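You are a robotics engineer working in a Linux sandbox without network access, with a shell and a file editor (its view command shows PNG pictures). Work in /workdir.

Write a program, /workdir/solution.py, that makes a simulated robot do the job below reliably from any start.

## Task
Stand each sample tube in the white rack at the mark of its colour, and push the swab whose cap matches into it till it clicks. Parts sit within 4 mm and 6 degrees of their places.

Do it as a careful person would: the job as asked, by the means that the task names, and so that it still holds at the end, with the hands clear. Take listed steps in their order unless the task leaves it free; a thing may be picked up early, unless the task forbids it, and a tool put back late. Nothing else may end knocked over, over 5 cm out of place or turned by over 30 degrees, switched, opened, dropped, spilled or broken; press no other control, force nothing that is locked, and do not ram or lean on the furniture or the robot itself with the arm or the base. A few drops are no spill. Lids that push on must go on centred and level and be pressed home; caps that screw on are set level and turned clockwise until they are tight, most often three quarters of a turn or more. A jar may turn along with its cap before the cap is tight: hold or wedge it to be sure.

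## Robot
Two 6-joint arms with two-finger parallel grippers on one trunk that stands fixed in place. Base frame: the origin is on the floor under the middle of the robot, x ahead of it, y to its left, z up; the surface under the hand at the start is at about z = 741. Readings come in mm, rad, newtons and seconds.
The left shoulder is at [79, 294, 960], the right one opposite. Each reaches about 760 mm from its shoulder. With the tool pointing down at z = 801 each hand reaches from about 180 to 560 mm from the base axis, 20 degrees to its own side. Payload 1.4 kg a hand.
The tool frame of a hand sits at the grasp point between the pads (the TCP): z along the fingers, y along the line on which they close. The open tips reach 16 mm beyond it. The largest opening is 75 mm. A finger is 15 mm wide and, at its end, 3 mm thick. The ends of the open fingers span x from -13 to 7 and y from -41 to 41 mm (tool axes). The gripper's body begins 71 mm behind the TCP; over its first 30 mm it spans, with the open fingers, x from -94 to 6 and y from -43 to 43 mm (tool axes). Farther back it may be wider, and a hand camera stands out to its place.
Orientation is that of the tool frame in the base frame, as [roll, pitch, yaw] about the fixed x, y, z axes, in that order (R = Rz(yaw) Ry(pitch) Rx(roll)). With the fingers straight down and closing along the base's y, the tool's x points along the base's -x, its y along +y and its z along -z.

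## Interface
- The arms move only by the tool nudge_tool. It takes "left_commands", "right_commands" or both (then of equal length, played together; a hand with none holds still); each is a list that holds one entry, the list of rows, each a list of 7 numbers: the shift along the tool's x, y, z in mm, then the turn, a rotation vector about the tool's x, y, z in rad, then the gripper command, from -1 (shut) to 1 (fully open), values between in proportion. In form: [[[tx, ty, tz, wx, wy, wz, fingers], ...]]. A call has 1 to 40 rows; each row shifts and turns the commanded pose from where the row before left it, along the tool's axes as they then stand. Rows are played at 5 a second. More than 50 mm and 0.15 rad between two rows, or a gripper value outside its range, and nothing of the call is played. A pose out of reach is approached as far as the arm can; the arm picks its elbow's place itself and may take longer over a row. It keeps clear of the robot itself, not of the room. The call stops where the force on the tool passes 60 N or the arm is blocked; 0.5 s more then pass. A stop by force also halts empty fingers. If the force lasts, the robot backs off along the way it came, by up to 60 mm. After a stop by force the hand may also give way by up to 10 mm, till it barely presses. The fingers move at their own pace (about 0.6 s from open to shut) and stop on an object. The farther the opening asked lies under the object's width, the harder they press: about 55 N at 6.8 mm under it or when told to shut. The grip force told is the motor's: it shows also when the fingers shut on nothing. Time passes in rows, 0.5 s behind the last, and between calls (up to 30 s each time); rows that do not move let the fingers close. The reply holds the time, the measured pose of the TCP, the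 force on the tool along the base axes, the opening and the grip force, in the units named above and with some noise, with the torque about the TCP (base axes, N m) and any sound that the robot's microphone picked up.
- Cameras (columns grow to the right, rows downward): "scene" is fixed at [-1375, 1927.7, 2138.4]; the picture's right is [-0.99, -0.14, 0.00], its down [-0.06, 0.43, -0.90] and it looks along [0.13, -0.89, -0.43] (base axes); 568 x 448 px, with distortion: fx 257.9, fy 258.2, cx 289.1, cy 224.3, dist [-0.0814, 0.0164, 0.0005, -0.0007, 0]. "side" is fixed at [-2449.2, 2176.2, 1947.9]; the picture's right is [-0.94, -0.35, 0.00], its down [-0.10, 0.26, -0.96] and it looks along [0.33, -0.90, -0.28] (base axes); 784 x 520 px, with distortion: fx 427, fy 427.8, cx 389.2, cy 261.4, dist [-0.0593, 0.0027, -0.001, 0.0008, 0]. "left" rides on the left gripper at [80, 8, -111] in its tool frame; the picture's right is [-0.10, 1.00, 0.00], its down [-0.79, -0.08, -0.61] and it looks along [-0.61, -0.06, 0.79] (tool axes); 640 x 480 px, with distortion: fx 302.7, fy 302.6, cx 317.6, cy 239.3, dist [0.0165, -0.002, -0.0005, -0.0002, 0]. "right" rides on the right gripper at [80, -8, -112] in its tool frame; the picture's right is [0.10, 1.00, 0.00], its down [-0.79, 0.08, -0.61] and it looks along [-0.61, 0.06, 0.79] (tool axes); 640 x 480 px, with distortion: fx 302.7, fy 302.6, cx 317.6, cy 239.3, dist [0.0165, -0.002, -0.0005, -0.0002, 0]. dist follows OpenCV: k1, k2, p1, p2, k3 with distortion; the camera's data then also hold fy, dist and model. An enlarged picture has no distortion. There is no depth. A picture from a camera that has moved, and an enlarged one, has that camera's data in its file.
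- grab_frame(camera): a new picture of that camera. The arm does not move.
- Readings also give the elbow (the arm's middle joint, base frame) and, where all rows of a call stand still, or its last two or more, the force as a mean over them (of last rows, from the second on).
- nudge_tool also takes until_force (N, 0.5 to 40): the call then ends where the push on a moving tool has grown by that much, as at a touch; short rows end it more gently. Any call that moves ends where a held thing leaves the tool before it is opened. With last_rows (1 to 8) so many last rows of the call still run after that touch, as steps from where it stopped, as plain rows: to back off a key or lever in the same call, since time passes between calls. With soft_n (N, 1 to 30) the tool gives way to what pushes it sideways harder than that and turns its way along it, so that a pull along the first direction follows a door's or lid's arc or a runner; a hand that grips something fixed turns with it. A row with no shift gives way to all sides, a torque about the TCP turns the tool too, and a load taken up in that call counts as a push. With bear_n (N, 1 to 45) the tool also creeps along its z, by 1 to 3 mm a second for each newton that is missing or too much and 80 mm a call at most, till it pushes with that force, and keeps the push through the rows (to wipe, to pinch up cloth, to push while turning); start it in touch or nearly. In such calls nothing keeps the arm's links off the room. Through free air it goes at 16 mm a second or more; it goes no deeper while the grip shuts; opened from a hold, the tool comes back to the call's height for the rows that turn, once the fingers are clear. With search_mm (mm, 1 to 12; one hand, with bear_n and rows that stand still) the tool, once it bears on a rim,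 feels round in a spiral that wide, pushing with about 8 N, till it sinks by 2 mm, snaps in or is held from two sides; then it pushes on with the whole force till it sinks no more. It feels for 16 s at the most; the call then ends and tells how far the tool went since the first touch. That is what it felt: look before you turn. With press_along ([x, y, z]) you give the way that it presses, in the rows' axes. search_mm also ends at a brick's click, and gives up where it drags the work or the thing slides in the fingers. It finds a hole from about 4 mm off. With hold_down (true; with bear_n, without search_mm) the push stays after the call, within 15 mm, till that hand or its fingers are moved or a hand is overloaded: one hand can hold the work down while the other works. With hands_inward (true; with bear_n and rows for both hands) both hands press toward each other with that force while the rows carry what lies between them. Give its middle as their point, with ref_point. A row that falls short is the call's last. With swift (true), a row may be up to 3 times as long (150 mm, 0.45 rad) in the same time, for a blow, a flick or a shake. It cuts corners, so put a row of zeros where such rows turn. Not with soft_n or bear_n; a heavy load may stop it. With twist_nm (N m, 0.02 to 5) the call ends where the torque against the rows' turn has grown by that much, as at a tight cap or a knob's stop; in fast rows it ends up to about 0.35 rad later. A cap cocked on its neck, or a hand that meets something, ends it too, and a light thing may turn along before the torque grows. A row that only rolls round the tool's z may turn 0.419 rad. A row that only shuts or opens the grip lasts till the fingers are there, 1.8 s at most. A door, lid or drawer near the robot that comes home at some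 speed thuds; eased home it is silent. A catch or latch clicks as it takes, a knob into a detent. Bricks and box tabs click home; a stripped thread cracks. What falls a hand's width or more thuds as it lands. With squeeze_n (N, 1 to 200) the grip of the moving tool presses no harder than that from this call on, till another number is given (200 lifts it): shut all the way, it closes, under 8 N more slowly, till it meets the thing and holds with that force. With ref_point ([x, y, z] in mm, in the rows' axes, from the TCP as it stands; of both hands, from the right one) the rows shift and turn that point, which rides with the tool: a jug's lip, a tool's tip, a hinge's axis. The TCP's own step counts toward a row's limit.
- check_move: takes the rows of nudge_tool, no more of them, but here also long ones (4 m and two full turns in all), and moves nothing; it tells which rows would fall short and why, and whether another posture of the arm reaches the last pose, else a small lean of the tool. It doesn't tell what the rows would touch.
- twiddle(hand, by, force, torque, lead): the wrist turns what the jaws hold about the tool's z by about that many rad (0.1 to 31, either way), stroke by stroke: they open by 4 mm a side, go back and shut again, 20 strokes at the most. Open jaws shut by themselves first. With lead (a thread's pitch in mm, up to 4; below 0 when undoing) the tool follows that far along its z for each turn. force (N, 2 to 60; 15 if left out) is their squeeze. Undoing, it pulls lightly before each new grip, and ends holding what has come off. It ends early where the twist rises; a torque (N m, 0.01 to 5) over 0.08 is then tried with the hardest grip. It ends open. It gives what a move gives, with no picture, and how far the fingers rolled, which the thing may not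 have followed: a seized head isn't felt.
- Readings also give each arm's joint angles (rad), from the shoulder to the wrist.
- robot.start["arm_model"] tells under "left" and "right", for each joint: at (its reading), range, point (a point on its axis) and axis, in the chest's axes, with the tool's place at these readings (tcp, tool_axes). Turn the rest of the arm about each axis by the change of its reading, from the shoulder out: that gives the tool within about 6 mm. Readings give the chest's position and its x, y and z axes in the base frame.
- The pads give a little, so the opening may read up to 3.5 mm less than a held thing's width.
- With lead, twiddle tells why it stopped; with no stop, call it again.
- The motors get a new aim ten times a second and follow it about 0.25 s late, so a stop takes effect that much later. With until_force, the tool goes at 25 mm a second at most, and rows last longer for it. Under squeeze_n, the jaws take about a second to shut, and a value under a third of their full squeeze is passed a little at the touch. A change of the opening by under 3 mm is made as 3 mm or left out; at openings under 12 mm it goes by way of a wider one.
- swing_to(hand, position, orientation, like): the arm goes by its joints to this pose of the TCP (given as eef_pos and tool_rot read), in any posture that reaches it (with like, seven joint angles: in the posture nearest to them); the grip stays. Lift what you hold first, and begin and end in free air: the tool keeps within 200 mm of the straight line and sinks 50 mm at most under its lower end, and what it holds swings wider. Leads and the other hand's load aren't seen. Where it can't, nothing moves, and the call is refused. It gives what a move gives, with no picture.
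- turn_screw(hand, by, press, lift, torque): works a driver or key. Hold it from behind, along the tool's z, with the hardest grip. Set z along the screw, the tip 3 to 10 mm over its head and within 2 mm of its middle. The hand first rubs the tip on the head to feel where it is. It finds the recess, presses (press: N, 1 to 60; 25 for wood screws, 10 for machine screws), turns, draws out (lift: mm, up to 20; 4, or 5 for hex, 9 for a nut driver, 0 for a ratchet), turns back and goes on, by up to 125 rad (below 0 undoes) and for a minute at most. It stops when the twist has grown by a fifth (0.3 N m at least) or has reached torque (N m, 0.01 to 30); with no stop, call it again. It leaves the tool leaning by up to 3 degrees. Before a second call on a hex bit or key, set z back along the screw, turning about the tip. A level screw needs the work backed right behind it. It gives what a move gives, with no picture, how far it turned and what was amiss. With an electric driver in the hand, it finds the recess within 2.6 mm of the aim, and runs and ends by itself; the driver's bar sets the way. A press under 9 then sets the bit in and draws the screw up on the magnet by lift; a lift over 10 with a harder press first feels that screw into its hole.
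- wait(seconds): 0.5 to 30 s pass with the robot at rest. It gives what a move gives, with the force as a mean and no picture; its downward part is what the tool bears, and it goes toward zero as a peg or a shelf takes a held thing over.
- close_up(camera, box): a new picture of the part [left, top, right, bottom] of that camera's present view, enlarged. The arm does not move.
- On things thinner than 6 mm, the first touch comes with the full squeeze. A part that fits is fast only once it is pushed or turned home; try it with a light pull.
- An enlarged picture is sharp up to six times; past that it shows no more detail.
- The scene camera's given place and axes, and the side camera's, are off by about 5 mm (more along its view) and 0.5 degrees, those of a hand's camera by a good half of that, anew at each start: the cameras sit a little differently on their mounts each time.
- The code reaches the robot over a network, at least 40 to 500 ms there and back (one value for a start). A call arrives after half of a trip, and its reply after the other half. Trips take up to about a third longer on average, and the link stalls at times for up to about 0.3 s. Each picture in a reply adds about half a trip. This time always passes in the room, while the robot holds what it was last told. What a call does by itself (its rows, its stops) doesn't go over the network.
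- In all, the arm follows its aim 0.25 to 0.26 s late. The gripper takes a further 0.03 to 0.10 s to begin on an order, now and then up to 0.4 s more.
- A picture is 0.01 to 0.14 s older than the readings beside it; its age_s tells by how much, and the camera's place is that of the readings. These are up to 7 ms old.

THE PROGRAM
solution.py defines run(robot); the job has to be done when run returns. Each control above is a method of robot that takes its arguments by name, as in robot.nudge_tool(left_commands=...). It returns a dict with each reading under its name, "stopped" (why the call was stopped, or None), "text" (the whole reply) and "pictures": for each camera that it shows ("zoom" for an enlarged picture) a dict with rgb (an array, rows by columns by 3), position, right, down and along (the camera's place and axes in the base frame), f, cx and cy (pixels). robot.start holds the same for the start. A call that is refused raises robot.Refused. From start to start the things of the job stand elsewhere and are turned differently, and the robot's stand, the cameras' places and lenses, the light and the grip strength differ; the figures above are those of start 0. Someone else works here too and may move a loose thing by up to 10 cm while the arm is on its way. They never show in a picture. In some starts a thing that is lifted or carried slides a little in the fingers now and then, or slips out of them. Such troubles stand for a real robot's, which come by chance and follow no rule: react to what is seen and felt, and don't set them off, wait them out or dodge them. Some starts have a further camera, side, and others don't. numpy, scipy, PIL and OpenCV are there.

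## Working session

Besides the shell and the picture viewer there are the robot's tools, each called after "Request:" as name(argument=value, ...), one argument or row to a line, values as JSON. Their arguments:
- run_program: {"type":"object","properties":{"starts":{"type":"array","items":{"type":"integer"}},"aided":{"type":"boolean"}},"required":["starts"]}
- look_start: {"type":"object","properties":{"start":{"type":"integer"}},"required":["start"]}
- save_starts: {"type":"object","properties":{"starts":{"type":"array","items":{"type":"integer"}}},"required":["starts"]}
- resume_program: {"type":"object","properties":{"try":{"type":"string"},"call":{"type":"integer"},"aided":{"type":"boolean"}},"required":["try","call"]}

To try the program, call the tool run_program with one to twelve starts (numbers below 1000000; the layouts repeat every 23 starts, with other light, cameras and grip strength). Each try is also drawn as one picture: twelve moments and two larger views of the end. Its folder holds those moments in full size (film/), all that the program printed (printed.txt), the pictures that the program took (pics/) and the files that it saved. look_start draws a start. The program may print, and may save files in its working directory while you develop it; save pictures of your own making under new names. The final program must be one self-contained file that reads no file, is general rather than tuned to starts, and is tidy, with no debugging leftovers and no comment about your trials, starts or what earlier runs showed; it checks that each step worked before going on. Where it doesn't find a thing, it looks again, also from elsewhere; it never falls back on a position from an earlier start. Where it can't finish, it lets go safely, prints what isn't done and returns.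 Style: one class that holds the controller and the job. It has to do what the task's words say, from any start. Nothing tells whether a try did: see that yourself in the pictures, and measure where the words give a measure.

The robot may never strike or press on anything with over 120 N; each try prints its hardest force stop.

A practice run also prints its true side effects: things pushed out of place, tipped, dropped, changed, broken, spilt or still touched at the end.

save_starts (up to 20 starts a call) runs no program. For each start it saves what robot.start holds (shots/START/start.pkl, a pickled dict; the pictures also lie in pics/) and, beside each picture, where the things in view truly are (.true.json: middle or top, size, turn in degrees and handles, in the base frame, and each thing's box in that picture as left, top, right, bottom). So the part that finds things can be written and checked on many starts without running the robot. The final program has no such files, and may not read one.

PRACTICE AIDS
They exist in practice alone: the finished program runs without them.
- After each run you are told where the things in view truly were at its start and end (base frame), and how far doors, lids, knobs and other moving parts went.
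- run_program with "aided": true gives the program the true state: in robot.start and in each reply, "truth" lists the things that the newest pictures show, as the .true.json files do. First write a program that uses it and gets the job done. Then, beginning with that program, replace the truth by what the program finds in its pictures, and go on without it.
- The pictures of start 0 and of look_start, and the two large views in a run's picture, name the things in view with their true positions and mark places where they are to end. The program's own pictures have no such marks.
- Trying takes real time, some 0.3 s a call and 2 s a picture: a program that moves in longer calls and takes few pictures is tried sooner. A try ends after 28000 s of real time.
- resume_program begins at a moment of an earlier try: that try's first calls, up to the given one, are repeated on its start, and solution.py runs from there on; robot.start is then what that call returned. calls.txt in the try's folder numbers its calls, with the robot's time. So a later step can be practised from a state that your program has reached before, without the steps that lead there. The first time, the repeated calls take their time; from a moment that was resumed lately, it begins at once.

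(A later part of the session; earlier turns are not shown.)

```bash
cd /workdir && sed -n 520,940p solution.py
```

```text
        effect[:3, 0] = (view.camera[:3, 3] - rack[:3, 3]) / self.scale
        effect[[0, 1, 2, 5], [1, 2, 3, 4]] = 1
        effect[:, arm.errors] = -lever @ self.error_map(arm, view.angles)
        expected = effect @ self.doubt @ effect.T
        found = fit(view, partial(rack_outline, order=self.order), self.scale, rack, expected, guess)
        if found.count < 30 or found.share < 0.4:
            return False
        gain = self.doubt @ effect.T @ np.linalg.inv(expected)
        self.state += gain @ twist_to(rack, found.pose)
        self.doubt -= gain @ (expected - found.covariance) @ gain.T
        self.place(view)
        return True

    def best_rack(self, view):
        """The row of marks in a view that fits the rack best: its count of edges, pose and order."""
        best = 0, None, None
        for pose, order in rack_guesses(self.place(view), self.state[3]):
            found = fit(view, partial(rack_outline, order=order), self.scale, pose, spread(15, 3))
            if found.share > 0.6 and found.count > best[0] and self.order in (None, order):
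                best = found.count, found.pose, order
        return best

    def find_rack(self, views):
        """Find the rack in the views, without knowing where it will show, and calibrate from them."""
        for view in sorted(views, key=lambda view: -self.best_rack(view)[0]):
            count, pose, order = self.best_rack(view)
            if count >= 90 and self.order is None:
                self.order = order
                self.state[[1, 2, 4]] = *pose[:2, 3], np.arctan2(pose[1, 0], pose[0, 0])
            if self.order and count and self.calibrate(view, pose):
                view.arm.calibrated = True

    def fit_item(self, view, item, pose, covariance, free=False, **options):
        outline = partial(tube_outline if item.kind == 'tube' else swab_outline, colour=item.colour, free=free)
        return fit(view, outline, self.scale, pose, covariance, **options)

    def sized(self, view, spot, area):
        """Whether a patch of so many pixels has about the size of a band or a cap at this spot on the table."""
        size = area * (carry(inverse(view.camera), spot)[2] / view.focal[0] / self.scale) ** 2
        return 120 < size < 1100 and np.hypot(*spot[:2]) < 850 and -6 < spot[2] - self.table < 130

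    def loose_patches(self, view, item):
        """The patches of an item's colour, but for the rack's marks and the other item of that colour."""
        known = self.hole(item.colour) + self.scale * np.array([[-21, 0, 0], [-30, 0, -11]]) @ self.rack[:3, :3].T
        for other in self.items.values():
            if other is not item and other.colour == item.colour and other.pose is not None:
                known = np.vstack([known, carry(other.pose, -UP * other.middle * self.scale)])
        eye = self.place(view).camera[:3, 3]
        return [(middle, area) for middle, area in patches(view, item.colour)
                if np.linalg.norm(np.cross(known - eye, unit(on_level(view, middle, 0) - eye)), axis=1).min() > 10]

    def holder_spots(self, kind):
        """Where the items of a kind were seen in their holder."""
        return [item.holder for item in self.items.values() if item.kind == kind and item.holder is not None]

    def stored_guesses(self, item, views):
        """Fits of the item, standing in its holder, to each patch of its colour."""
        for view in views:
            for middle, area in self.loose_patches(view, item):
                spot = on_level(view, middle, self.table + (item.stored - item.middle) * self.scale)
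                away = min((np.linalg.norm(spot[:2] - known) for known in self.holder_spots(item.kind)), default=0)
                if self.sized(view, spot, area) and (item.holder is None or away < 130):
                    guess = frame(spot + UP * item.middle * self.scale)
                    yield self.fit_item(view, item, guess, spread([6, 6, 2], 1), reaches=(6, 3, 1.5, 1))

    def stray_fit(self, view, item, spot):
        """The best fit of an item, standing, leaning or lying, whose colour has its middle at a spot."""
        height = spot[2] - self.table - item.radius * self.scale
        steep = np.arcsin(np.clip(height / (item.length - item.middle) / self.scale, 0, 1))
        rises = [0., -0.25, -0.5, steep] if height < 15 else [0., steep, 0.5 * steep, np.pi / 2]
        guesses = [frame(spot - UP * height * (height < 6), lying(yaw, rise)) @ frame(UP * item.middle * self.scale)
                   for rise in rises for yaw in np.arange(0, 2 * np.pi, 0.2 / (np.cos(rise) + 0.01))]
        covariance = spread([4, 4, 2], [3, 3, 8])
        fits = [self.fit_item(view, item, guess, covariance, not upright(guess), reaches=(5, 2.5, 1.5, 1))
                for guess in guesses]
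        return max(fits, key=lambda found: found.score - 6 * (0.15 < abs(found.pose[2, 2]) < 0.98))

    def stray_guesses(self, item, views):
        """Fits of the item to each patch of its colour that the newest view shares with another."""
        newest, spots = views[-1], []
        fresh = self.loose_patches(newest, item)
        for other in views[:-1]:
            for (a, area), (b, other_area) in product(fresh, self.loose_patches(other, item)):
                spot, gap = crossing(newest, a, other, b)
                propped = gaps(spot[None] * [1, 1, 0], self.obstacles())[0] < 45
                borne = spot[2] - self.table < (1.15 * (item.stored - item.middle) * self.scale if propped else 25)
                if (gap < 8 and borne and self.sized(newest, spot, area) and self.sized(other, spot, other_area)
                        and all(np.linalg.norm(spot - known) > 10 for known in spots)):
                    spots.append(spot)
                    yield from (self.stray_fit(view, item, spot) for view in (newest, other))

    def evidence(self, item, pose, views):
        """How strongly the views speak for a pose of an item; less so where a close look has missed it."""
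        covariance = spread([3, 3, 1.5], 1 if upright(pose) else 2)
        fits = [self.fit_item(view, item, pose, covariance, not upright(pose), reaches=(4, 2, 1)) for view in views]
        misses = sum(np.linalg.norm(pose[:3, 3] - place) < 25 for place in item.missed)
        return sum(found.count * max(found.share - 0.5, 0) for found in fits) / (1 + misses)

    def locate(self, item, views, guesses, least):
        """Give an item the pose of the guess that the views bear out best. Tells whether one is good enough."""
        rated = [(self.evidence(item, guess.pose, views), guess.pose) for guess in guesses if guess.share > 0.5]
        evidence, pose = max(rated, key=lambda pair: pair[0], default=(0, None))
        if evidence > least:
            item.pose = frame(pose[:3, 3]) if upright(pose) else pose
        return evidence > least
    def look(self, arm, close=False):
        """A new view, whole or enlarged on the fingers' work, calibrated on the rack where that shows."""
        if close:
            picture = self.call('close_up', camera=arm.name, box=[144, 0, 496, 264])['pictures']['zoom']
        else:
            picture = self.call('grab_frame', camera=arm.name)['pictures'][arm.name]
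        view = self.make_view(arm, picture)
        view.on_rack = arm.calibrated and self.calibrate(view)
        return view

    # ------------------------------------------------------------ moving

    def call(self, control, **arguments):
        """Use one of the robot's controls, listening for a cap's click."""
        reply = getattr(self.robot, control)(**arguments)
        self.clicked |= any(sound in str(reply.get('heard')) for sound in ('snap', 'click'))
        return reply

    def nudge(self, arm, rows, **options):
        """Play rows on one arm. Tells whether they ran to their end."""
        commands = [[[*map(float, row), float(arm.opening / 37.5 - 1)] for row in rows]]
        held = arm.held and self.holds(arm)
        self.reply = self.call('nudge_tool', **{f'{arm.name}_commands': commands}, **options)
        if arm.held and held:
            arm.held.last = self.reading(arm)[:2, 3]
        text = self.reply['text']
        return not (self.reply['stopped'] or 'stopped in row' in text or 'out of reach' in text)

    def play(self, arm, poses, step=25., rest=3, **options):
        """Lead the commanded pose through poses in straight lines. Tells whether it got through."""
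        rows, track = [], [arm.command]
        for pose in poses:
            twist = twist_to(track[-1], pose)
            count = int(max(np.linalg.norm(twist[:3]) / step, np.linalg.norm(twist[3:]) / 0.1)) + 1
            for part in [twist / count] * count + [np.zeros(6)] * (rest if pose is poses[-1] else 1):
                rows.append((part.reshape(2, 3) @ track[-1][:3, :3]).ravel())
                track.append(twisted(track[-1], part))
        for first in range(0, len(rows), 40):
            leg = track[first:first + 41]
            if not self.nudge(arm, rows[first:first + 40], **options):
                # After a stop the command lies at the tool, or on the way as far along as the tool got.
                reading = self.reading(arm)
                way = [twisted(a, share * twist_to(a, b)) for a, b in pairwise(leg) for share in np.linspace(0, 1, 9)]
                way += [reading] * ('measured one' in self.reply['text'])
                arm.command = min(way, key=lambda pose: np.linalg.norm(twist_to(pose, reading) * [1, 1, 1, 50, 50, 50]))
                return False
            arm.command = leg[-1]
        return True

    def shift(self, arm, shift, step=10., **options):
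        return self.play(arm, [shifted(arm.command, shift)], step, **options)

    def lift(self, arm, height):
        """Go straight up after a descent."""
        slack = forward(arm, self.angles(arm))[1] @ LIFT_SLACK
        start = shifted(twisted(arm.command, slack), UP)
        return self.play(arm, [start, shifted(start, UP * height)], 8.)

    def settle(self, arm, pose, point=(0, 0, 0), within=0.8):
        """Work the command until a point of the tool lies where it does in the pose.

        Each correction ends from above, so that the joints' friction acts as it will on the way down.
        """
        gain, before = 1., np.zeros(3)
        for attempt in range(6):
            now = self.tool(arm)
            miss, spin = carry(pose, point) - carry(now, point), twist_to(now, pose)[3:]
            crooked = np.linalg.norm(spin) > np.radians(1 + 0.3 * attempt)
            if np.linalg.norm(miss * [1, 1, 0.4]) < within + 0.12 * attempt and not crooked:
                return True
            if miss @ before < -0.3 * before @ before:
                gain = max(0.6 * gain, 0.35)
            spin, before = spin * crooked, miss
            twist = np.r_[gain * miss - np.cross(spin, now[:3, :3] @ point), spin]
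            aim = twisted(arm.command, np.kron(np.eye(2), self.reading(arm)[:3, :3] @ now[:3, :3].T) @ twist)
            if not self.play(arm, [shifted(aim, UP * 7), aim], 10., 2):
                return False
        return False

    def set_opening(self, arm, opening, **options):
        arm.opening = opening
        self.nudge(arm, np.zeros((4 if opening else 7, 6)), **options)

    def hand_points(self, arm, pose, opening):
        """Points on the fingers, the gripper and the camera, and the radius to keep clear round each."""
        finger = finger_hull() + [0, opening / 2, 0]
        points = np.vstack([finger, finger * [1, -1, 1], HAND_BALLS[:, :3], arm.mount[:3, 3]])
        return carry(pose, points), np.r_[np.zeros(2 * len(finger)), HAND_BALLS[:, 3], CAMERA_RADIUS]

    def obstacles(self, spared=None):
        """Boxes round the rack, the holders and the items."""
        scale = self.scale
        boxes = [[*carry(self.rack, [-4, 0, 0])[:2], self.state[4], 26 * scale, 115 * scale, 0, self.state[3]]]
        for name, kind in KINDS.items():
            spots, (width, height) = self.holder_spots(name), kind.shelf
            for spot in spots:
                x, y = sorted(spots - spot, key=np.linalg.norm)[:2][-1]
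                boxes.append([*spot, np.arctan2(y, x), 27 * scale, width * scale, 1, self.table + height * scale])
        for item in self.items.values():
            if item.pose is not None and item is not spared:
                fallen = not upright(item.pose)
                for x, y, z in carry(item.pose, np.outer(np.linspace(0, -item.length * scale, 8 if fallen else 1), UP)):
                    boxes.append([x, y, 0, 0, 0, 9 * scale, z + 9 * scale * fallen])
        return np.array(boxes)

    def clearance(self, arm, pose, obstacles, opening=PICK_OPENING, sway=0.):
        """The hand's least gap to the obstacles, if it may sway by so many rad about the grasp."""
        points, radii = self.hand_points(arm, pose, opening)
        levers = np.maximum(np.linalg.norm(points - pose[:3, 3], axis=1) - 30, 0)
        return (gaps(points, obstacles) - radii - sway * levers).min()

    def lowest(self, arm, pose, opening=0.):
        points, radii = self.hand_points(arm, pose, opening)
        return (points[:, 2] - radii).min()

    def raised(self, arm, pose, grip=None, item=None):
        """The pose, lifted until the hand and its load pass over all things."""
        lowest = self.lowest(arm, pose)
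        if item:
            lowest = min(lowest, *carry(pose @ grip, [[0, 0, 0], [0, 0, -item.length * self.scale]])[:, 2])
        tallest = 120 if any(thing.seated for thing in self.items.values() if thing.kind == 'swab') else 110
        return shifted(pose, UP * max(0., self.table + tallest * self.scale + 14 - lowest))

    def travel(self, arm, goal, opening=None):
        """Go up, across and down to a pose of the tool, with the other hand out of the way."""
        other = self.arms[arm is self.arms[0]]
        if not other.parked:
            self.park(other)
        arm.parked = False
        return self.route(arm, goal, opening)

    def way(self, arm, goal):
        """The readings through which the tool goes up, across and down to a pose."""
        now, angles, readings = self.tool(arm), self.angles(arm), []
        twist, swing = twist_to(now, goal), self.as_read(arm, goal, arm.zero)[1] - angles
        stations = [now, goal] if np.linalg.norm(twist[:2]) > 15 or np.linalg.norm(twist[3:]) > 0.2 else []
        if stations and np.abs(swing[3:]).max() > 1.1:
            # A wide turn follows the joints, to keep the wrist in its range.
            stations[1:1] = [forward(arm, angles + share * swing)[0] for share in (1 / 3, 2 / 3)]
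        for pose in stations:
            high = self.raised(arm, pose, arm.grip, arm.held)
            inward = unit((arm.shoulder - high[:3, 3]) * [1, 1, 0])
            for pull in range(0, 121, 15):
                reading, solution, reached = self.as_read(arm, shifted(high, pull * inward), angles, 0.03)
                if reached:
                    break
            readings.append(reading)
            angles = solution
        return readings + [self.as_read(arm, goal, angles)[0]]

    def route(self, arm, goal, opening=None):
        arm.command = twisted(arm.command, 0.3 * twist_to(arm.command, self.reading(arm)))    # keeps it from drifting
        way = self.way(arm, goal)
        if len(way) > 1 and not self.play(arm, [way.pop(0)], rest=0) and 'out of reach' not in self.reply['text']:
            return False
        if opening is not None:
            arm.opening = opening
        if len(way) > 1 and (way[-2] - way[-1])[2, 3] > 30:       # down among the things, feeling for them
            return self.play(arm, way[:-1], rest=2) and self.play(arm, way[-1:], 5., until_force=20)
        return self.play(arm, way, rest=4)

    def unhindered(self, arm, goal):
        """Whether the arm would get to a pose without meeting the robot's body or the parked other arm."""
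        track, other = [arm.command] + self.way(arm, goal), self.arms[arm is self.arms[0]]
        rows = [[*map(float, (twist_to(a, b).reshape(2, 3) @ a[:3, :3]).ravel()), 0.] for a, b in pairwise(track)]
        verdict = self.call('check_move', **{f'{arm.name}_commands': [rows]})['text']
        return not ("robot's body" in verdict or 'other arm' in verdict and other.parked)

    def park(self, arm):
        arm.parked = self.route(arm, frame([270, 370 * arm.side, 985], attitude(5 * arm.side, 25)))

    # ------------------------------------------------------------ choosing postures

    def radial(self, arm, point):
        way = point[:2] - arm.shoulder[:2]
        return np.degrees(np.arctan2(way[1], way[0]))

    def reaches(self, arm, poses, spare=10.):
        """Whether the arm takes up all these poses, with so many mm of reach to spare."""
        angles, margin = arm.zero, 0.006 * np.clip(spare, 2, 10)
        for pose in poses:
            outward = unit((pose[:3, 3] - arm.shoulder) * [1, 1, 0])
            _, angles, reached = self.as_read(arm, shifted(pose, spare * outward), angles, margin)
            if not reached:
                return False
        return True

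    def holding(self, grip, top, yaw):
        """The tool's pose, heading for yaw, that holds an item upright with its top at a place."""
        axis = grip[:3, 2]
        rotation = attitude(yaw, np.degrees(np.arctan2(-axis[0], -axis[2])))
        rotation = aligned(rotation @ grip[:3, :3], UP) @ grip[:3, :3].T
        return frame(top - rotation @ grip[:3, 3], rotation)

    def upright_grip(self, item, tilt):
        """An upright item's pose in the tool's frame as it is taken with this tilt."""
        tips = 16 * np.cos(np.radians(tilt)) + 7.6 * np.sin(np.radians(tilt))
        depth = 9. if item.kind == 'tube' else 20 * self.scale - tips       # the tips stay over a cap's flange
        return frame([-2.5, 0, 0], attitude(0, tilt).T) @ frame(UP * depth)

    def seat(self, item):
        """Where an item's top is to end."""
        height = TUBE_LENGTH - HOLE_DEPTH + (CAP_HEIGHT if item.kind == 'swab' else 0)
        return self.hole(item.colour) + UP * height * self.scale

    def heading(self, arm, item, grip, top, spare, facing=None):
        """The best heading from which to hold an item at a place, with its cost, or None."""
        radial, obstacles = self.radial(arm, top), self.obstacles(item)
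        liked = radial if facing is None else facing + 0.3 * (radial - facing)
        for yaw in sorted(radial + np.arange(-70, 71, 7), key=lambda yaw: abs(yaw - liked)):
            low = self.holding(grip, top, yaw)
            clear = self.clearance(arm, shifted(low, UP * 4), obstacles) > min(3 + spare / 4, 6)
            if (clear and (facing is None or abs(yaw - facing) < 70)
                    and self.reaches(arm, [self.raised(arm, low, grip, item), low], spare)
                    and self.unhindered(arm, low)):
                return yaw, 0.15 * abs(yaw - liked) + 0.1 * abs(yaw - radial)
        return None

    def seating(self, arm, item, grip, spares):
        """The heading from which to seat a held item, with the first of the spares that allows one, or None."""
        headings = (self.heading(arm, item, grip, self.seat(item), spare, self.facing) for spare in spares)
        return next(filter(None, headings), None)

    def plan_upright(self, item):
        """The hand, the grip and the tool's pose with which to take an upright item so that it can be seated."""
        plans = []
        for spare, tilt, arm in product((22, 8, -10), (25, 31, 37, 18, 43, 49, 55, 61), self.arms):
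            distance = np.linalg.norm((item.pose[:3, 3] - arm.shoulder)[:2])
            cost = abs(tilt - 25) + 0.03 * distance + 0.05 * (22 - spare) ** 2
            if all(cost < plan.cost for plan in plans):
                grip = self.upright_grip(item, tilt)
                take = self.heading(arm, item, grip, item.pose[:3, 3], spare)
                put = take and self.seating(arm, item, grip, [spare])
                if put:
                    plans.append(SimpleNamespace(arm=arm, grip=grip, tool=self.holding(grip, item.pose[:3, 3], take[0]),
                                                 opening=PICK_OPENING, depth=0., radius=item.radius, via=None,
                                                 cost=cost + take[1] + put[1]))
        return min(plans, key=lambda plan: plan.cost, default=None)

    def leaflet(self, item, pose):
        """Boxes in steps for the leaflet that leans behind the rack; its foot is beyond an item in this pose."""
        foot = max(80, *carry(inverse(self.rack) @ pose, [[0, 0, 0], [0, 0, -item.length]])[:, 0])
        return [[*carry(self.rack, [foot + x + 20, 0, 0])[:2], self.state[4], 20, 250, 0, self.table + 1.4 * x]
                for x in range(20, 160, 20)]

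    def low_grasps(self, item, pose, tilts, holds, least, sway=0.1):
        """The ways in reach to hold a fallen item in the fingertips, at least so far clear of all else, best first."""
        obstacles, level = np.vstack([self.obstacles(item), self.leaflet(item, pose)]), unit(np.cross(UP, pose[:3, 2]))
        pose, ways = frame(pose[:3, 3], np.c_[np.cross(level, pose[:3, 2]), level, pose[:3, 2]]), []
        for tilt, (depth, radius), spin in product(tilts, holds, range(0, 360, 15)):
            grip = frame([-1, 0, 10], attitude(0, tilt).T) @ frame(UP * depth * self.scale)
            tool = pose @ frame(rotation=turn(UP * np.radians(spin))) @ inverse(grip)
            for play in (13, 7) if tool[2, 2] < -0.5 else ():
                opening = 2 * radius * self.scale + play
                short = max(self.table - self.lowest(self.arms[0], tool, opening), 0) / -tool[2, 2]
                gap = min(self.clearance(self.arms[0], tool @ frame(-UP * back), obstacles, width, sway)
                          for back, width in ((0, 0), (0, opening), (42, opening)))
                if short < 4.5 and gap > least:
                    cost = 15 * tool[2, 2] - min(gap, 7) - 0.35 * play + 0.7 * short + 0.03 * depth
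                    cost += 0.7 * (item.radius - radius) + item.failures * self.chance.uniform(0, 2)
                    ways.append(dict(grip=shifted(grip, UP * short), tool=tool @ frame(-UP * short), opening=opening,
                                     depth=depth * self.scale, radius=radius, cost=cost))
        for way in sorted(ways, key=lambda way: way['cost']):
            approach = way['tool'] @ frame(-48 * UP)
            for arm in sorted(self.arms, key=lambda arm: np.linalg.norm(arm.shoulder - pose[:3, 3])):
                if self.reaches(arm, [approach, way['tool']]) and self.unhindered(arm, approach):
                    yield SimpleNamespace(arm=arm, via=None, **way)

    def direct_grasp(self, item, pose, least):
        """A way to take a fallen item from which it can be turned upright and seated, or None."""
        plans = (plan for tilt in (31, 42, 53, 58, 63)
                 for plan in self.low_grasps(item, pose, [tilt], item.holds[:1], least))
        return next((plan for plan in plans if self.seating(plan.arm, item, plan.grip, [8])), None)

    def handy_places(self, item):
        """Free poses on the table before the rack in which a lying item has a direct grasp."""
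        obstacles, along = self.obstacles(item), np.outer(np.linspace(0, -item.length, 5), UP)
        for yaw, y in product((-80, 80, -90, 90, -70, 70, -125, 125, -145, 145), (0, -45, 45)):
            middle = self.rack @ frame([-115, y, (item.radius - RACK_HEIGHT) * self.scale])
            poses = [middle @ frame(rotation=lying(np.radians(yaw + off))) @ frame(UP * 35) for off in (0, -6, 6)]
            free = gaps(carry(poses[0], along), obstacles).min() > 18
            if free and all(self.direct_grasp(item, pose, 8) for pose in poses[1:]):
                yield poses[0]

    def plan_fallen(self, item):
        """How to take a fallen item: so that it can be seated, or else so that it can be laid down more handily."""
        for arm in self.arms:
            if not arm.parked:
                self.park(arm)
        plan, obstacles = self.direct_grasp(item, item.pose, 6), self.obstacles(item)
        if plan:
            return plan
        places, tilts = list(islice(self.handy_places(item), 6)), (*range(-135, -44, 15), *range(45, 136, 15))
        for plan in self.low_grasps(item, item.pose, tilts, item.holds, -3, 0.05):
            for place in places:
                plan.via = place @ frame(rotation=turn(UP * np.pi * (plan.grip[2, 0] < 0)))
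                tool = plan.via @ inverse(plan.grip)
                if (self.clearance(plan.arm, tool, obstacles, sway=0.1) > 8
                        and self.lowest(plan.arm, tool) > self.table - 2
                        and self.reaches(plan.arm, [shifted(tool, UP * 45), tool]) and self.unhindered(plan.arm, tool)):
                    return plan
        return None

    # ------------------------------------------------------------ finding the things

    def look_from(self, arm, position, yaw, tilt):
        """A whole view from about this place, drawn back or leant out as far as the arm needs."""
        inward = unit((arm.shoulder - position) * [1, 1, 0])
        for pull, lean in product(range(0, 201, 25), (0, 8)):
            pose = frame(position + pull * inward, attitude(yaw, tilt + lean))
            if self.reaches(arm, [self.raised(arm, pose), pose]):
                break
        self.travel(arm, pose)
        return self.look(arm)

    def view_of(self, arm, point, yaw):
```

```bash
cd /workdir && sed -n 940,1296p solution.py
```

```text
    def view_of(self, arm, point, yaw):
        """A whole view of a point from high up, heading for yaw."""
        position = np.r_[point[:2], 0] - turn(UP * np.radians(yaw)) @ [95, 0, 0] + UP * (self.table + 215)
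        return self.look_from(arm, position, yaw, 24)

    def survey(self):
        """Calibrate both hands on their fingertips and on the rack, and find the tubes and swabs."""
        views, mounted = [], set()
        for arm in self.arms:
            self.park(arm)
        for arm in self.arms:
            own = [self.make_view(arm, self.robot.start['pictures'][arm.name])]
            own[0].angles, own[0].opening = np.array(self.robot.start[f'{arm.name}_joint angles'])[JOINTS], 75.
            for x, y, yaw, tilt in ((320, 150, -15, 26), (270, 130, -15, 15), (360, 130, -10, 38), (320, 40, -25, 26),
                                    (330, 250, -30, 30), (280, -40, -30, 20), (400, 60, -20, 30)):
                own.append(self.look_from(arm, np.array([x, y * arm.side, 975.]), yaw * arm.side, tilt))
                if arm.name not in mounted and self.calibrate_mount(arm, own):
                    mounted.add(arm.name)
                self.find_rack(own[-1:])
                if arm.calibrated and arm.name in mounted:
                    break
            else:
                return False
            near, far = carry(self.rack, [[0, 60 * arm.side, 60], [-110, 20 * arm.side, 190]])
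            yaw = (self.facing + self.radial(arm, near)) / 2
            own.append(self.look_from(arm, near - turn(UP * np.radians(yaw)) @ [10, 0, 0], yaw, 25))
            own.append(self.look_from(arm, far, self.facing - 42 * arm.side, 24))
            views += own[1:]
        for least, item in product((15, 4), self.items.values()):      # the plain ones first: they claim their patches
            if item.pose is None and self.locate(item, views, self.stored_guesses(item, views), least):
                item.holder = item.last = item.pose[:2, 3]
        return True

    def find_again(self, item):
        """Look for an item from ever more places. If it has moved with its holder, find the others in that, too."""
        side = 1 if item.kind == 'tube' else -1
        last = np.r_[carry(self.rack, [-30, 240 * side, 0])[:2] if item.last is None else item.last, 0]
        views, near = [], self.arms[int(last[1] < 0)]
        stands = [(near, last + [0, 50, 0], 10), (near, last - [0, 50, 0], -25 * near.side)]
        stands += [(self.arms[y < 0], np.array([x, y, 0.]), 0) for x, y in
                   sorted(product((330, 500), (-260, -90, 90, 260)), key=lambda spot: np.linalg.norm(spot - last[:2]))]
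        stands = [(arm, point, self.radial(arm, point) + swing) for arm, point, swing in stands]
        stands[5:5] = [(arm, carry(self.rack, [70, y * arm.side, 0]), self.facing - across * arm.side)
                       for arm in self.arms for y, across in ((50, 65), (-50, 50))]      # along the rack's back
        for arm, point, yaw in stands:
            views.append(self.view_of(arm, point, yaw))
            guesses = chain(self.stored_guesses(item, views[-2:]), self.stray_guesses(item, views))
            if len(views) > 1 and self.locate(item, views, guesses, max(17 - len(views), 7)):
                break
        else:
            return False
        item.last = item.pose[:2, 3]
        stored = upright(item.pose) and abs(item.pose[2, 3] - self.table - item.stored * self.scale) < 8
        if stored and gaps(item.pose[None, :3, 3] * [1, 1, 0], self.obstacles()[:1])[0] > 0:
            for other in self.items.values():
                if other.kind == item.kind and not other.seated and (
                        other is item or self.locate(other, views, self.stored_guesses(other, views), 8)):
                    other.holder = other.last = other.pose[:2, 3]
        return True

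    def sight(self, view, item, deviation, place=None):
        """Measure an item anew in a close view, near its last pose or upright at a place. Tells whether it showed."""
        prior = item.pose if place is None else frame(place)
        fallen, middle = not upright(prior), carry(prior, -UP * item.middle * self.scale)
        covariance = spread([deviation, deviation, min(0.6 * deviation, 2.5)], [2, 2, 5] if fallen else 1)
        found = self.fit_item(view, item, prior, covariance, fallen)
        if found.share < 0.75:
            for pixel, _ in self.loose_patches(view, item):
                shift = on_level(view, pixel, middle[2]) - middle
                if np.linalg.norm(shift) < 6 + 2 * deviation * (1 + fallen):
                    others = [self.fit_item(view, item, prior, covariance, fallen, start=shifted(prior, shift))]
                    others += [self.stray_fit(view, item, middle + shift)] if fallen and deviation > 3 else []
                    found = max(found, *others, key=lambda fitted: fitted.score)
        if found.score < 4 or found.count < 9:
            return False
        item.pose = found.pose if fallen else frame(found.pose[:3, 3])
        return True

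    def measure_grip(self, view, free=True):
        """Measure how the held item sits in the fingers. Tells whether it showed there."""
        arm, item = view.arm, view.arm.held
        covariance, fits = spread([2, 1, 2], [1.5, 3, 1.5], view.tool[:3, :3]), []
        searches = ([0], [0], 0.85), ([-6, -3, 3, 6], [0], 0.75), (range(-30, 31, 3), [0, -7, 7, -14], 0)
        for leans, slides, enough in searches:
            for lean, slide in product(leans, slides):
                pose = view.tool @ frame(rotation=turn([0, np.radians(lean), 0])) @ arm.grip @ frame(UP * slide)
                fits.append(self.fit_item(view, item, pose, covariance, free))
                change = twist_to(view.tool @ arm.grip, fits[-1].pose)
                fits[-1].score -= 0.4 * np.linalg.norm(change[:3]) + 10 * np.linalg.norm(change[3:])
            found = max(fits, key=lambda f: f.score)
            if found.share > enough:
                break
        if found.count < 10 or found.share < 0.45:
            return False
        arm.grip = inverse(view.tool) @ found.pose
        return True

    # ------------------------------------------------------------ the steps

    def holds(self, arm):
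        return abs(self.width(arm) - arm.span) < 4.5

    def check_grip(self, arm, free=True):
        """A close view in which the held item has been measured anew, or None if it is lost."""
        view = self.look(arm, True) if self.holds(arm) else None
        return view if view and self.measure_grip(view, free) else None

    def held_point(self, arm, depth):
        """Where the held item's axis is, so far under its top."""
        return carry(self.tool(arm) @ arm.grip, -UP * depth * self.scale)

    def bring(self, arm, depth, place, yaw, within):
        """Hold the item upright, with the point so far under its top at a place."""
        pose = self.holding(arm.grip, place + UP * depth * self.scale, yaw)
        return self.settle(arm, pose, carry(arm.grip, -UP * depth * self.scale), within)

    def let_go(self, arm):
        """Open the fingers a little and draw them up off the item."""
        item = arm.held
        item.pose = self.tool(arm) @ arm.grip if self.holds(arm) else None
        self.set_opening(arm, arm.span + 12)
        arm.held = arm.grip = None
        self.lift(arm, 36)

    def set_down(self, arm, pose):
        """Lower the held item into a pose until it touches something, and let go of it."""
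        tool = pose @ inverse(arm.grip)
        self.travel(arm, self.raised(arm, tool, arm.grip, arm.held) if upright(pose) else shifted(tool, UP * 30))
        self.settle(arm, shifted(tool, UP * (self.tool(arm) - tool)[2, 3]), within=1.5)
        self.shift(arm, UP * ((tool - self.tool(arm))[2, 3] - 5), 3., until_force=10)
        self.let_go(arm)

    def pick(self, item, plan):
        """Take an item as planned and lift it clear. Tells whether the hand holds it."""
        arm, fallen, across = plan.arm, not upright(item.pose), plan.tool[:3, 1]
        back = -plan.tool[:3, 2] if fallen else UP

        def over(height):
            """The planned pose of the tool, drawn back so far, made to suit the item as it was last seen."""
            axis = item.pose[:3, 2]
            rotation = turn(np.cross(unit(axis - across * (axis @ across)), axis)) @ plan.tool[:3, :3]
            hold = -UP * plan.depth
            return frame(carry(item.pose, hold) + back * height - rotation @ carry(plan.grip, hold), rotation)

        if not self.travel(arm, over(42), plan.opening) and np.linalg.norm((self.tool(arm) - over(42))[:3, 3]) > 20:
            return False
        if not self.sight(self.look(arm, True), item, 8):
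            item.missed.append(item.pose[:3, 3])
            item.pose = None
            return False
        item.seated = self.at_seat(item)
        if item.seated or fallen and np.linalg.norm(twist_to(plan.tool, over(0)) * [1, 1, 1, 60, 60, 60]) > 18:
            return False
        self.settle(arm, over(30), within=1.5)
        if fallen:      # the table tells the depth better than the camera does
            if self.sight(self.look(arm, True), item, 2):
                self.settle(arm, over(20), within=1.)
            self.shift(arm, (over(-8) - self.tool(arm))[:3, 3], 3., until_force=10)
        else:
            self.shift(arm, (over(2) - self.tool(arm))[:3, 3], 5., until_force=14)
            if not self.sight(self.look(arm, True), item, 1.5) or (self.tool(arm) - over(0))[2, 3] > 9:
                self.lift(arm, 40)
                return False
            self.settle(arm, over(0))
        arm.held, arm.grip = item, plan.grip.copy() if fallen else inverse(self.tool(arm)) @ item.pose
        arm.source, arm.span = self.tool(arm) @ arm.grip, 2 * plan.radius * self.scale
        self.set_opening(arm, 0., squeeze_n=SQUEEZE[plan.radius])
        if not self.holds(arm):
            self.let_go(arm)
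            return False
        arm.grip[1, 3], item.pose = 0., None
        if fallen:
            self.shift(arm, 25 * back + 30 * UP)
        else:
            self.lift(arm, (self.raised(arm, self.tool(arm), arm.grip, item) - self.tool(arm))[2, 3])
        return True

    def stand_tube(self, arm, yaw):
        """Lower the held tube into its hole until it stands on the bottom. Tells whether it does."""
        tube, length = arm.held, TUBE_LENGTH

        def miss():
            return self.held_point(arm, length) - self.hole(tube.colour)

        self.travel(arm, self.holding(arm.grip, self.hole(tube.colour) + UP * (20 + length * self.scale), yaw))
        for height in (20, 4, 4, 4, 4):
            self.bring(arm, length, self.hole(tube.colour) + UP * height, yaw, 4 if height > 4 else 0.7)
            if not self.check_grip(arm):
                return False
            if height == 4 and np.linalg.norm(miss()[:2]) < 1.2:
                break
        for _ in range(3):
            self.shift(arm, UP * (-45 - miss()[2]), 3., until_force=10, rest=0)
            if not self.check_grip(arm, False):
                return False
            if miss()[2] < -28 * self.scale and np.linalg.norm(miss()[:2]) < 8:
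                self.let_go(arm)
                return self.sight(self.look(arm, True), tube, 2, self.seat(tube))
            if miss()[2] > -2:
                break
        self.lift(arm, 25 - miss()[2])
        return False

    def lead_swab(self, arm, yaw, bias):
        """Lead the held swab into its tube until the cap rests on the rim. Tells whether it does."""
        swab, tube = arm.held, self.items['tube', arm.held.colour]
        back, lean = turn(UP * np.radians(yaw)) @ [-1, 0, 0], np.zeros(3)

        def mouth():
            return self.seat(tube) + lean

        def miss(depth):
            return self.held_point(arm, depth) - mouth()

        def check(free):
            view = self.check_grip(arm, free)
            if view and self.sight(view, tube, 2.5, self.seat(tube) if view.on_rack else mouth()):
                lean[:] = tube.pose[:3, 3] - self.seat(tube)
            return view

        # The camera of a leaning hand sees the rack only from further back.
        distance = np.clip(260 * -arm.grip[0, 2] - 70, 40, 140)
        above = self.holding(arm.grip, mouth() + distance * back + UP * (12 + SWAB_LENGTH * self.scale), yaw)
        self.travel(arm, above)
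        if not check(True):
            return False
        for aside, height in ((30, 12), (bias, 6), (bias, 6), (bias, 6)):
            self.bring(arm, SWAB_LENGTH, mouth() + aside * back + UP * height, yaw, 4 if height > 6 else 0.7)
            if not check(True):
                return False
            off = np.linalg.norm((miss(SWAB_LENGTH) - bias * back)[:2])
            if off < 1.3:
                break
        if off > 3:
            return False
        self.shift(arm, UP * (-12 - miss(SWAB_LENGTH)[2]), 4., rest=2)
        if miss(SWAB_LENGTH)[2] < -6:
            self.shift(arm, UP * 5 - miss(PLUG_END), 4., until_force=12)
            for aside in (-1, -1, -3, 1, -4.5, 2.5):
                if not check(False) or not upright(self.tool(arm) @ arm.grip, 11):
                    break
                self.settle(arm, shifted(self.tool(arm), aside * back + UP * 3 - miss(PLUG_END)))
                self.shift(arm, UP * (-1.5 - miss(CAP_HEIGHT)[2]), 3.)
                inside = check(False) and miss(CAP_HEIGHT)[2] < 5.5 and np.linalg.norm(miss(CAP_HEIGHT)[:2]) < 5
                if inside or self.clicked:
                    self.let_go(arm)
                    return self.sight(self.look(arm, True), swab, 2, self.seat(swab)) or self.clicked
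                self.lift(arm, 13)
        self.lift(arm, 20 - miss(SWAB_LENGTH)[2])
        return False

    def press_home(self, swab):
        """Press on the cap with the shut fingertips, ever harder, until it clicks. Tells whether it did."""
        for tilt, arm in product(range(10, 50, 3), sorted(self.arms, key=lambda arm: arm.parked)):
            grip, yaw = frame([4.5, 0, 16], attitude(0, tilt).T), self.radial(arm, self.seat(swab))
            if self.reaches(arm, [self.holding(grip, self.seat(swab) + UP * 16, yaw)]):
                break
        self.clicked = False
        self.travel(arm, self.holding(grip, self.seat(swab) + UP * 16, yaw), 0.)
        for height, within in ((7, 1.), (3, 0.7)):
            swab.seated = self.sight(self.look(arm, True), swab, 1.5, self.seat(swab)) or self.clicked
            if self.clicked or not swab.seated:
                return self.clicked
            self.settle(arm, self.holding(grip, swab.pose[:3, 3] + UP * height, yaw), grip[:3, 3], within)
        touch = shifted(arm.command, UP * (swab.pose[2, 3] - (self.tool(arm) @ grip)[2, 3]))
        angles = solve(arm, touch, self.angles(arm))[0]
        give, level = -forward(arm, angles)[1][2] / JOINT_STIFFNESS, self.reading(arm)[2, 3]

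        def pressing(force):
            """The command with which the soft joints press straight down with this force."""
            return forward(arm, angles + force * give)[0]

        for force in range(5, 51, 5):
            through = self.play(arm, [pressing(force)], 6., 2)
            if self.clicked or not through or level - self.reading(arm)[2, 3] > 10 + 0.6 * force:
                break
        if through:
            self.play(arm, [pressing(force / 2), touch], 12., 0)
        self.shift(arm, UP * 20)
        return self.clicked

    def at_seat(self, item):
        return upright(item.pose) and np.linalg.norm((item.pose[:3, 3] - self.seat(item)) * [0.6, 0.6, 1]) < 5

    def fetch(self, item):
        """One try to get an item into a hand so that it can be seated. Gives the arm that holds it, or None."""
        plan = self.plan_upright(item) if upright(item.pose) else self.plan_fallen(item)
        if plan is None:
            item.missed.append(item.pose[:3, 3])
            item.pose = None
        if plan is None or not self.pick(item, plan):
            item.failures += 1
        elif plan.via is None or not self.holds(plan.arm):
            return plan.arm
        else:
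            self.set_down(plan.arm, plan.via)
        return None

    def deliver(self, item):
        """Bring an item to its place in the rack, trying again after each mishap."""
        arm, self.clicked, patience = None, False, len(item.missed) + 3
        for bias in (0, 0, -2, 2) * 3:
            if arm is None:
                if item.seated or len(item.missed) >= patience or item.pose is None and not self.find_again(item):
                    return
                arm = self.fetch(item)
                if arm is None:
                    continue
            self.check_grip(arm)
            heading = self.holds(arm) and self.seating(arm, item, arm.grip, (22, 15, 8, -5, -20))
            if heading:
                yaw, _ = heading
                item.seated = self.stand_tube(arm, yaw) if item.kind == 'tube' else self.lead_swab(arm, yaw, bias)
                item.clicked = self.clicked
                if item.seated:
                    return
            elif self.holds(arm):
                self.set_down(arm, arm.source)
            if not (arm.held and self.holds(arm)):
                arm.held = arm.grip = None
                arm = None
        if arm:
            self.set_down(arm, arm.source)

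    def work(self):
        """All tubes, then all swabs, each kind from the near end of its holder on; then the clicks."""
        for kind, arm in zip(KINDS, self.arms):
            items = [item for item in self.items.values() if item.kind == kind and not item.seated]
            items.sort(key=lambda item: np.inf if item.last is None else np.linalg.norm(item.last - arm.shoulder[:2]))
            for item in items:
                if kind == 'tube' or self.items['tube', item.colour].seated:
                    self.deliver(item)
        for colour in self.order:
            swab = self.items['swab', colour]
            if swab.seated and not swab.clicked:
                swab.clicked = any(self.press_home(swab) for _ in range(3))

    def run(self):
        try:
            if self.survey():
                self.work()
                self.work()       # once more for what is left
        except (self.robot.Refused, np.linalg.LinAlgError) as error:
            print(f'The work was broken off: {error}')
        for arm in self.arms:
            if arm.held:
                self.set_down(arm, arm.source)
            self.park(arm)
        for item in self.items.values():
            if not item.seated:
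                print(f'Not done: the {item.name} is not in its place.')
            elif item.kind == 'swab' and not item.clicked:
                print(f'Not done: the {item.name} is in its tube but has not clicked.')


def run(robot):
    Job(robot).run()
```

```bash
cd /workdir && cat seg.sh; for s in 141 57 99; do echo "== $s"; grep -n -B9 -A6 TROUBLE runs/024_start$s/notes.txt | cut -c1-200; done
```

```text
#!/bin/bash
awk -v a=$2 -v b=$3 '{n=substr($1,2)+0} n>=a && n<=b' /workdir/runs/$1/notes.txt | grep -v -E "${4:-NOTHING}" | cut -c1-${5:-170}
== 141
28-[53 93s] settle 1 [-2.43 -1.92 -5.99] [ 0.21 -0.2  -0.61]
29-[54 95s] settle 2 [1.03 0.42 2.62] [ 0.39 -0.56 -0.55]
30-[55 97s] settle 3 [1.85 1.13 2.42] [ 0.39 -0.69 -0.46]
31-[56 98s] settle 4 [-0.02 -0.76 -0.38] [ 0.24 -0.38 -0.58]
32-[57 98s] grip blue tube 46 0.92 1 [-6.7  -0.02 -7.44] lean [30.85 -0.19] w 16.2
33-[57 98s] over 4 [0.18 0.68 4.61] [  1.01 528.01 -61.55 777.43]
34-[58 98s] reply ["stopped in row 6 (right hand): the force on the tool changed by as much as was asked; the commanded pose now lies on the row's line, as far along as the tool got"] None
35-[59 101s] grip blue tube 27 0.9 5 [-6.99 -0.02 -7.01] lean [31.21 -0.19] w 16.2
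36-[59 101s] in [ 1.15  0.63 -1.87] -1.8443248848453277
37:[60 104s] TROUBLE finish blue tube True
38-[61 104s] grip blue tube 47 0.94 1 [-6.97  0.03 -7.11] lean [30.87 -0.16] w 16.2
39-[63 107s] settle 0 [2.86 2.78 3.48] [ 0.25 -0.76  0.82]
40-[64 109s] settle 1 [ 1.73  1.51 -2.99] [ 0.03  0.05 -0.07]
41-[65 109s] grip blue tube 50 1.0 1 [-6.9   0.01 -7.23] lean [30.78 -0.15] w 16.2
42-[65 109s] over 20 [-2.13 -0.09 23.85] [  1.01 529.09 -61.37 776.94]
43-[65 109s] settle 0 [  2.13   0.09 -19.85] [ 0.04  0.11 -0.21]
--
245-[304 501s] over 0 [ 1.43 -0.92  6.63] [-1.44  1.4   0.68]
246-[305 503s] dip [  0.13  -1.78 -15.05] [6.5, 5.7, 0.5]
247-[308 508s] grip red swab 19 0.9 1 [-2.63  0.13 -3.55] lean [23.83 -0.  ] w 16.0
248-[308 508s] sight red tube 40 0.85 [ 0.37 -0.32  0.29] [467.95  11.05 831.16] [0.06 0.02]
249-[308 508s] settle 0 [ 0.49 -2.24 -8.48] [0. 0. 0.]
250-[309 510s] settle 1 [-0.05 -0.53  0.13] [-0.01 -0.01  0.17]
251-[311 512s] grip red swab 20 0.95 1 [-2.74  0.16 -3.47] lean [23.99  0.05] w 16.0
252-[311 512s] sight red tube 36 0.77 [1.92 1.59 0.27] [469.67  12.54 831.14] [1.26 1.02]
253-[311 512s] plug [-1.1   2.08  8.77] [-0.64 -0.53] [-1.3, -1.2, 18.0]
254:[311 512s] TROUBLE plug
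255-[313 515s] grip red swab 20 0.95 1 [-2.77  0.13 -3.45] lean [23.97 -0.02] w 16.0
256-[313 515s] sight red tube 41 0.87 [0.03 0.78 0.05] [468.1   11.13 830.9 ] [-0.25  0.11]
257-[313 515s] settle 0 [ 0.87 -1.8   0.62] [0. 0. 0.]
258-[314 517s] settle 1 [2.76 0.77 0.29] [ 0.44 -0.67  0.13]
259-[315 519s] settle 2 [ 0.56  0.23 -0.69] [ 0.4  -0.62  0.18]
260-[317 521s] grip red swab 21 1.0 1 [-3.21  0.16 -3.04] lean [24.72 -0.01] w 16.0
== 57
211-[245 384s] over 0 [-0.3   0.15  5.5 ] [-1.87  1.71  1.2 ]
212-[246 387s] dip [ -2.17  -0.   -15.04] [5.7, 5.9, 0.6]
213-[249 390s] grip red swab 17 0.85 5 [-3.28  0.16 -1.96] lean [24.93 -0.34] w 14.4
214-[249 390s] sight red tube 42 0.89 [-0.19  0.05  0.41] [424.75  64.89 827.9 ] [-0.19 -0.11]
215-[249 390s] settle 0 [ 0.45 -2.74 -7.5 ] [0. 0. 0.]
216-[250 392s] settle 1 [-0.49 -0.68 -0.1 ] [-0.02  0.06  0.29]
217-[252 394s] grip red swab 17 0.85 5 [-3.35  0.22 -2.31] lean [24.58 -0.21] w 14.4
218-[252 394s] sight red tube 38 0.81 [2.52 1.85 0.57] [427.71  66.7  827.92] [2.02 1.47]
219-[252 394s] plug [1.26 2.73 8.2 ] [-2.06 -1.22] [-2.2, -2.9, 11.5]
220:[252 394s] TROUBLE plug
221-[254 396s] grip red swab 17 0.85 5 [-3.45  0.24 -2.31] lean [24.51 -0.2 ] w 14.4
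222-[254 396s] sight red tube 42 0.89 [-1.51 -0.13  0.55] [424.07  65.25 827.62] [-0.44 -0.09]
223-[254 396s] settle 0 [-2.39 -2.92 -1.63] [0. 0. 0.]
224-[255 398s] settle 1 [-0.43  0.44  2.9 ] [ 0.37 -0.37  0.08]
225-[256 400s] settle 2 [ 0.76  0.42 -1.29] [ 0.24 -0.29 -0.03]
226-[258 402s] grip red swab 20 1.0 1 [-3.59  0.31 -1.68] lean [24.75  0.1 ] w 14.4
== 99
221-[264 469s] over 0 [ 0.41 -0.64  4.39] [-1.28  0.1   1.26]
222-[265 472s] dip [  0.74  -1.73 -13.71] [3.5, 3.9, 1.0]
223-[268 476s] grip red swab 20 0.95 1 [-3.54  0.3  -2.07] lean [30.25  0.24] w 15.2
224-[268 476s] sight red tube 40 0.85 [-0.14  0.3   0.3 ] [473.7   47.34 829.07] [-0.74 -0.6 ]
225-[268 476s] settle 0 [ 0.36  1.88 -5.28] [0. 0. 0.]
226-[269 479s] settle 1 [-0.11 -0.11 -1.06] [-0.07  0.16 -0.01]
227-[271 481s] grip red swab 20 0.95 1 [-4.17  0.17 -1.47] lean [31.63 -0.2 ] w 15.2
228-[271 481s] sight red tube 36 0.77 [-0.95 -0.77  3.4 ] [472.89  46.25 832.13] [ 0.   -0.29]
229-[271 481s] plug [ 4.75  2.36 -2.6 ] [1.19 0.4 ] [1.8, 0.8, 6.6]
230:[271 481s] TROUBLE plug
231-[273 484s] grip red swab 20 0.95 1 [-4.06  0.21 -1.66] lean [32.   -0.05] w 15.2
232-[273 484s] sight red tube 35 0.74 [-0.86 -0.81  0.89] [473.26  46.93 829.48] [-0.41 -0.61]
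233-[273 484s] settle 0 [-0.02  0.08  6.19] [0. 0. 0.]
234-[274 487s] settle 1 [ 1.67  0.93 -1.13] [ 0.35 -0.41 -0.03]
235-[275 488s] settle 2 [-1.22 -0.75 -5.12] [ 0.05 -0.1   0.  ]
236-[276 490s] settle 3 [ 0.18 -0.42  1.35] [ 0.14 -0.19 -0.08]
```

```bash
cd /workdir && cat build.sh; tail -c 120 src/c_know.py | cat -A | tail -3; head -3 src/d_move.py; tail -c 100 src/b_vision.py | cat -A | tail -3; head -3 src/c_know.py
```

```text
#!/bin/bash
cd /workdir
if [ "$1" = final ]; then cat src/*.py | grep -v '#D$' > solution.py; else cat src/*.py devtail.py > solution.py; fi
python -m py_compile solution.py && wc -l solution.py
evidence > least:$
            item.pose = frame(pose[:3, 3]) if upright(pose) else pose$
        return evidence > least$
    def look(self, arm, close=False):
        """A new view, whole or enlarged on the fingers' work, calibrated on the rack where that shows."""
        if close:
ree.sum(),$
                           share=agree.mean(), score=agree.sum() - 0.7 * (~agree).sum())$

# ---------------------------------------------------------------- the controller and the job
```

```bash
cd /workdir && sed -i '1i\\' src/d_move.py && sed -i '1i\\' src/c_know.py && ./build.sh final && python lint.py && grep -n -B3 "def look(self" solution.py && grep -n -B3 "the controller and the job" solution.py && python - <<'E'
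import re
L=open('solution.py').read().split('\n')
for i,l in enumerate(L):
    if re.match(r'\s+def ',l) and L[i-1].strip() and not L[i-1].strip().startswith('@') and not L[i-1].startswith('class'): print('noblank',i+1,l)
    if re.match(r'(def|class) ',l) and not L[i-1].startswith('@') and (L[i-1].strip() or (L[i-2].strip() and not L[i-2].startswith('#'))): print('top',i+1,l)
    if len(l)>120: print('long',i+1)
    if l!=l.rstrip(): print('trail',i+1)
E
md5sum solution.py
```

```text
1298 solution.py
undefined set() unused imports set() unused consts set()
unread attrs set()
624-            item.pose = frame(pose[:3, 3]) if upright(pose) else pose
625-        return evidence > least
626-
627:    def look(self, arm, close=False):
389-                           share=agree.mean(), score=agree.sum() - 0.7 * (~agree).sum())
390-
391-
392:# ---------------------------------------------------------------- the controller and the job
a3c25edc9d54521cdcd69df4dd4fe3a8  solution.py
```

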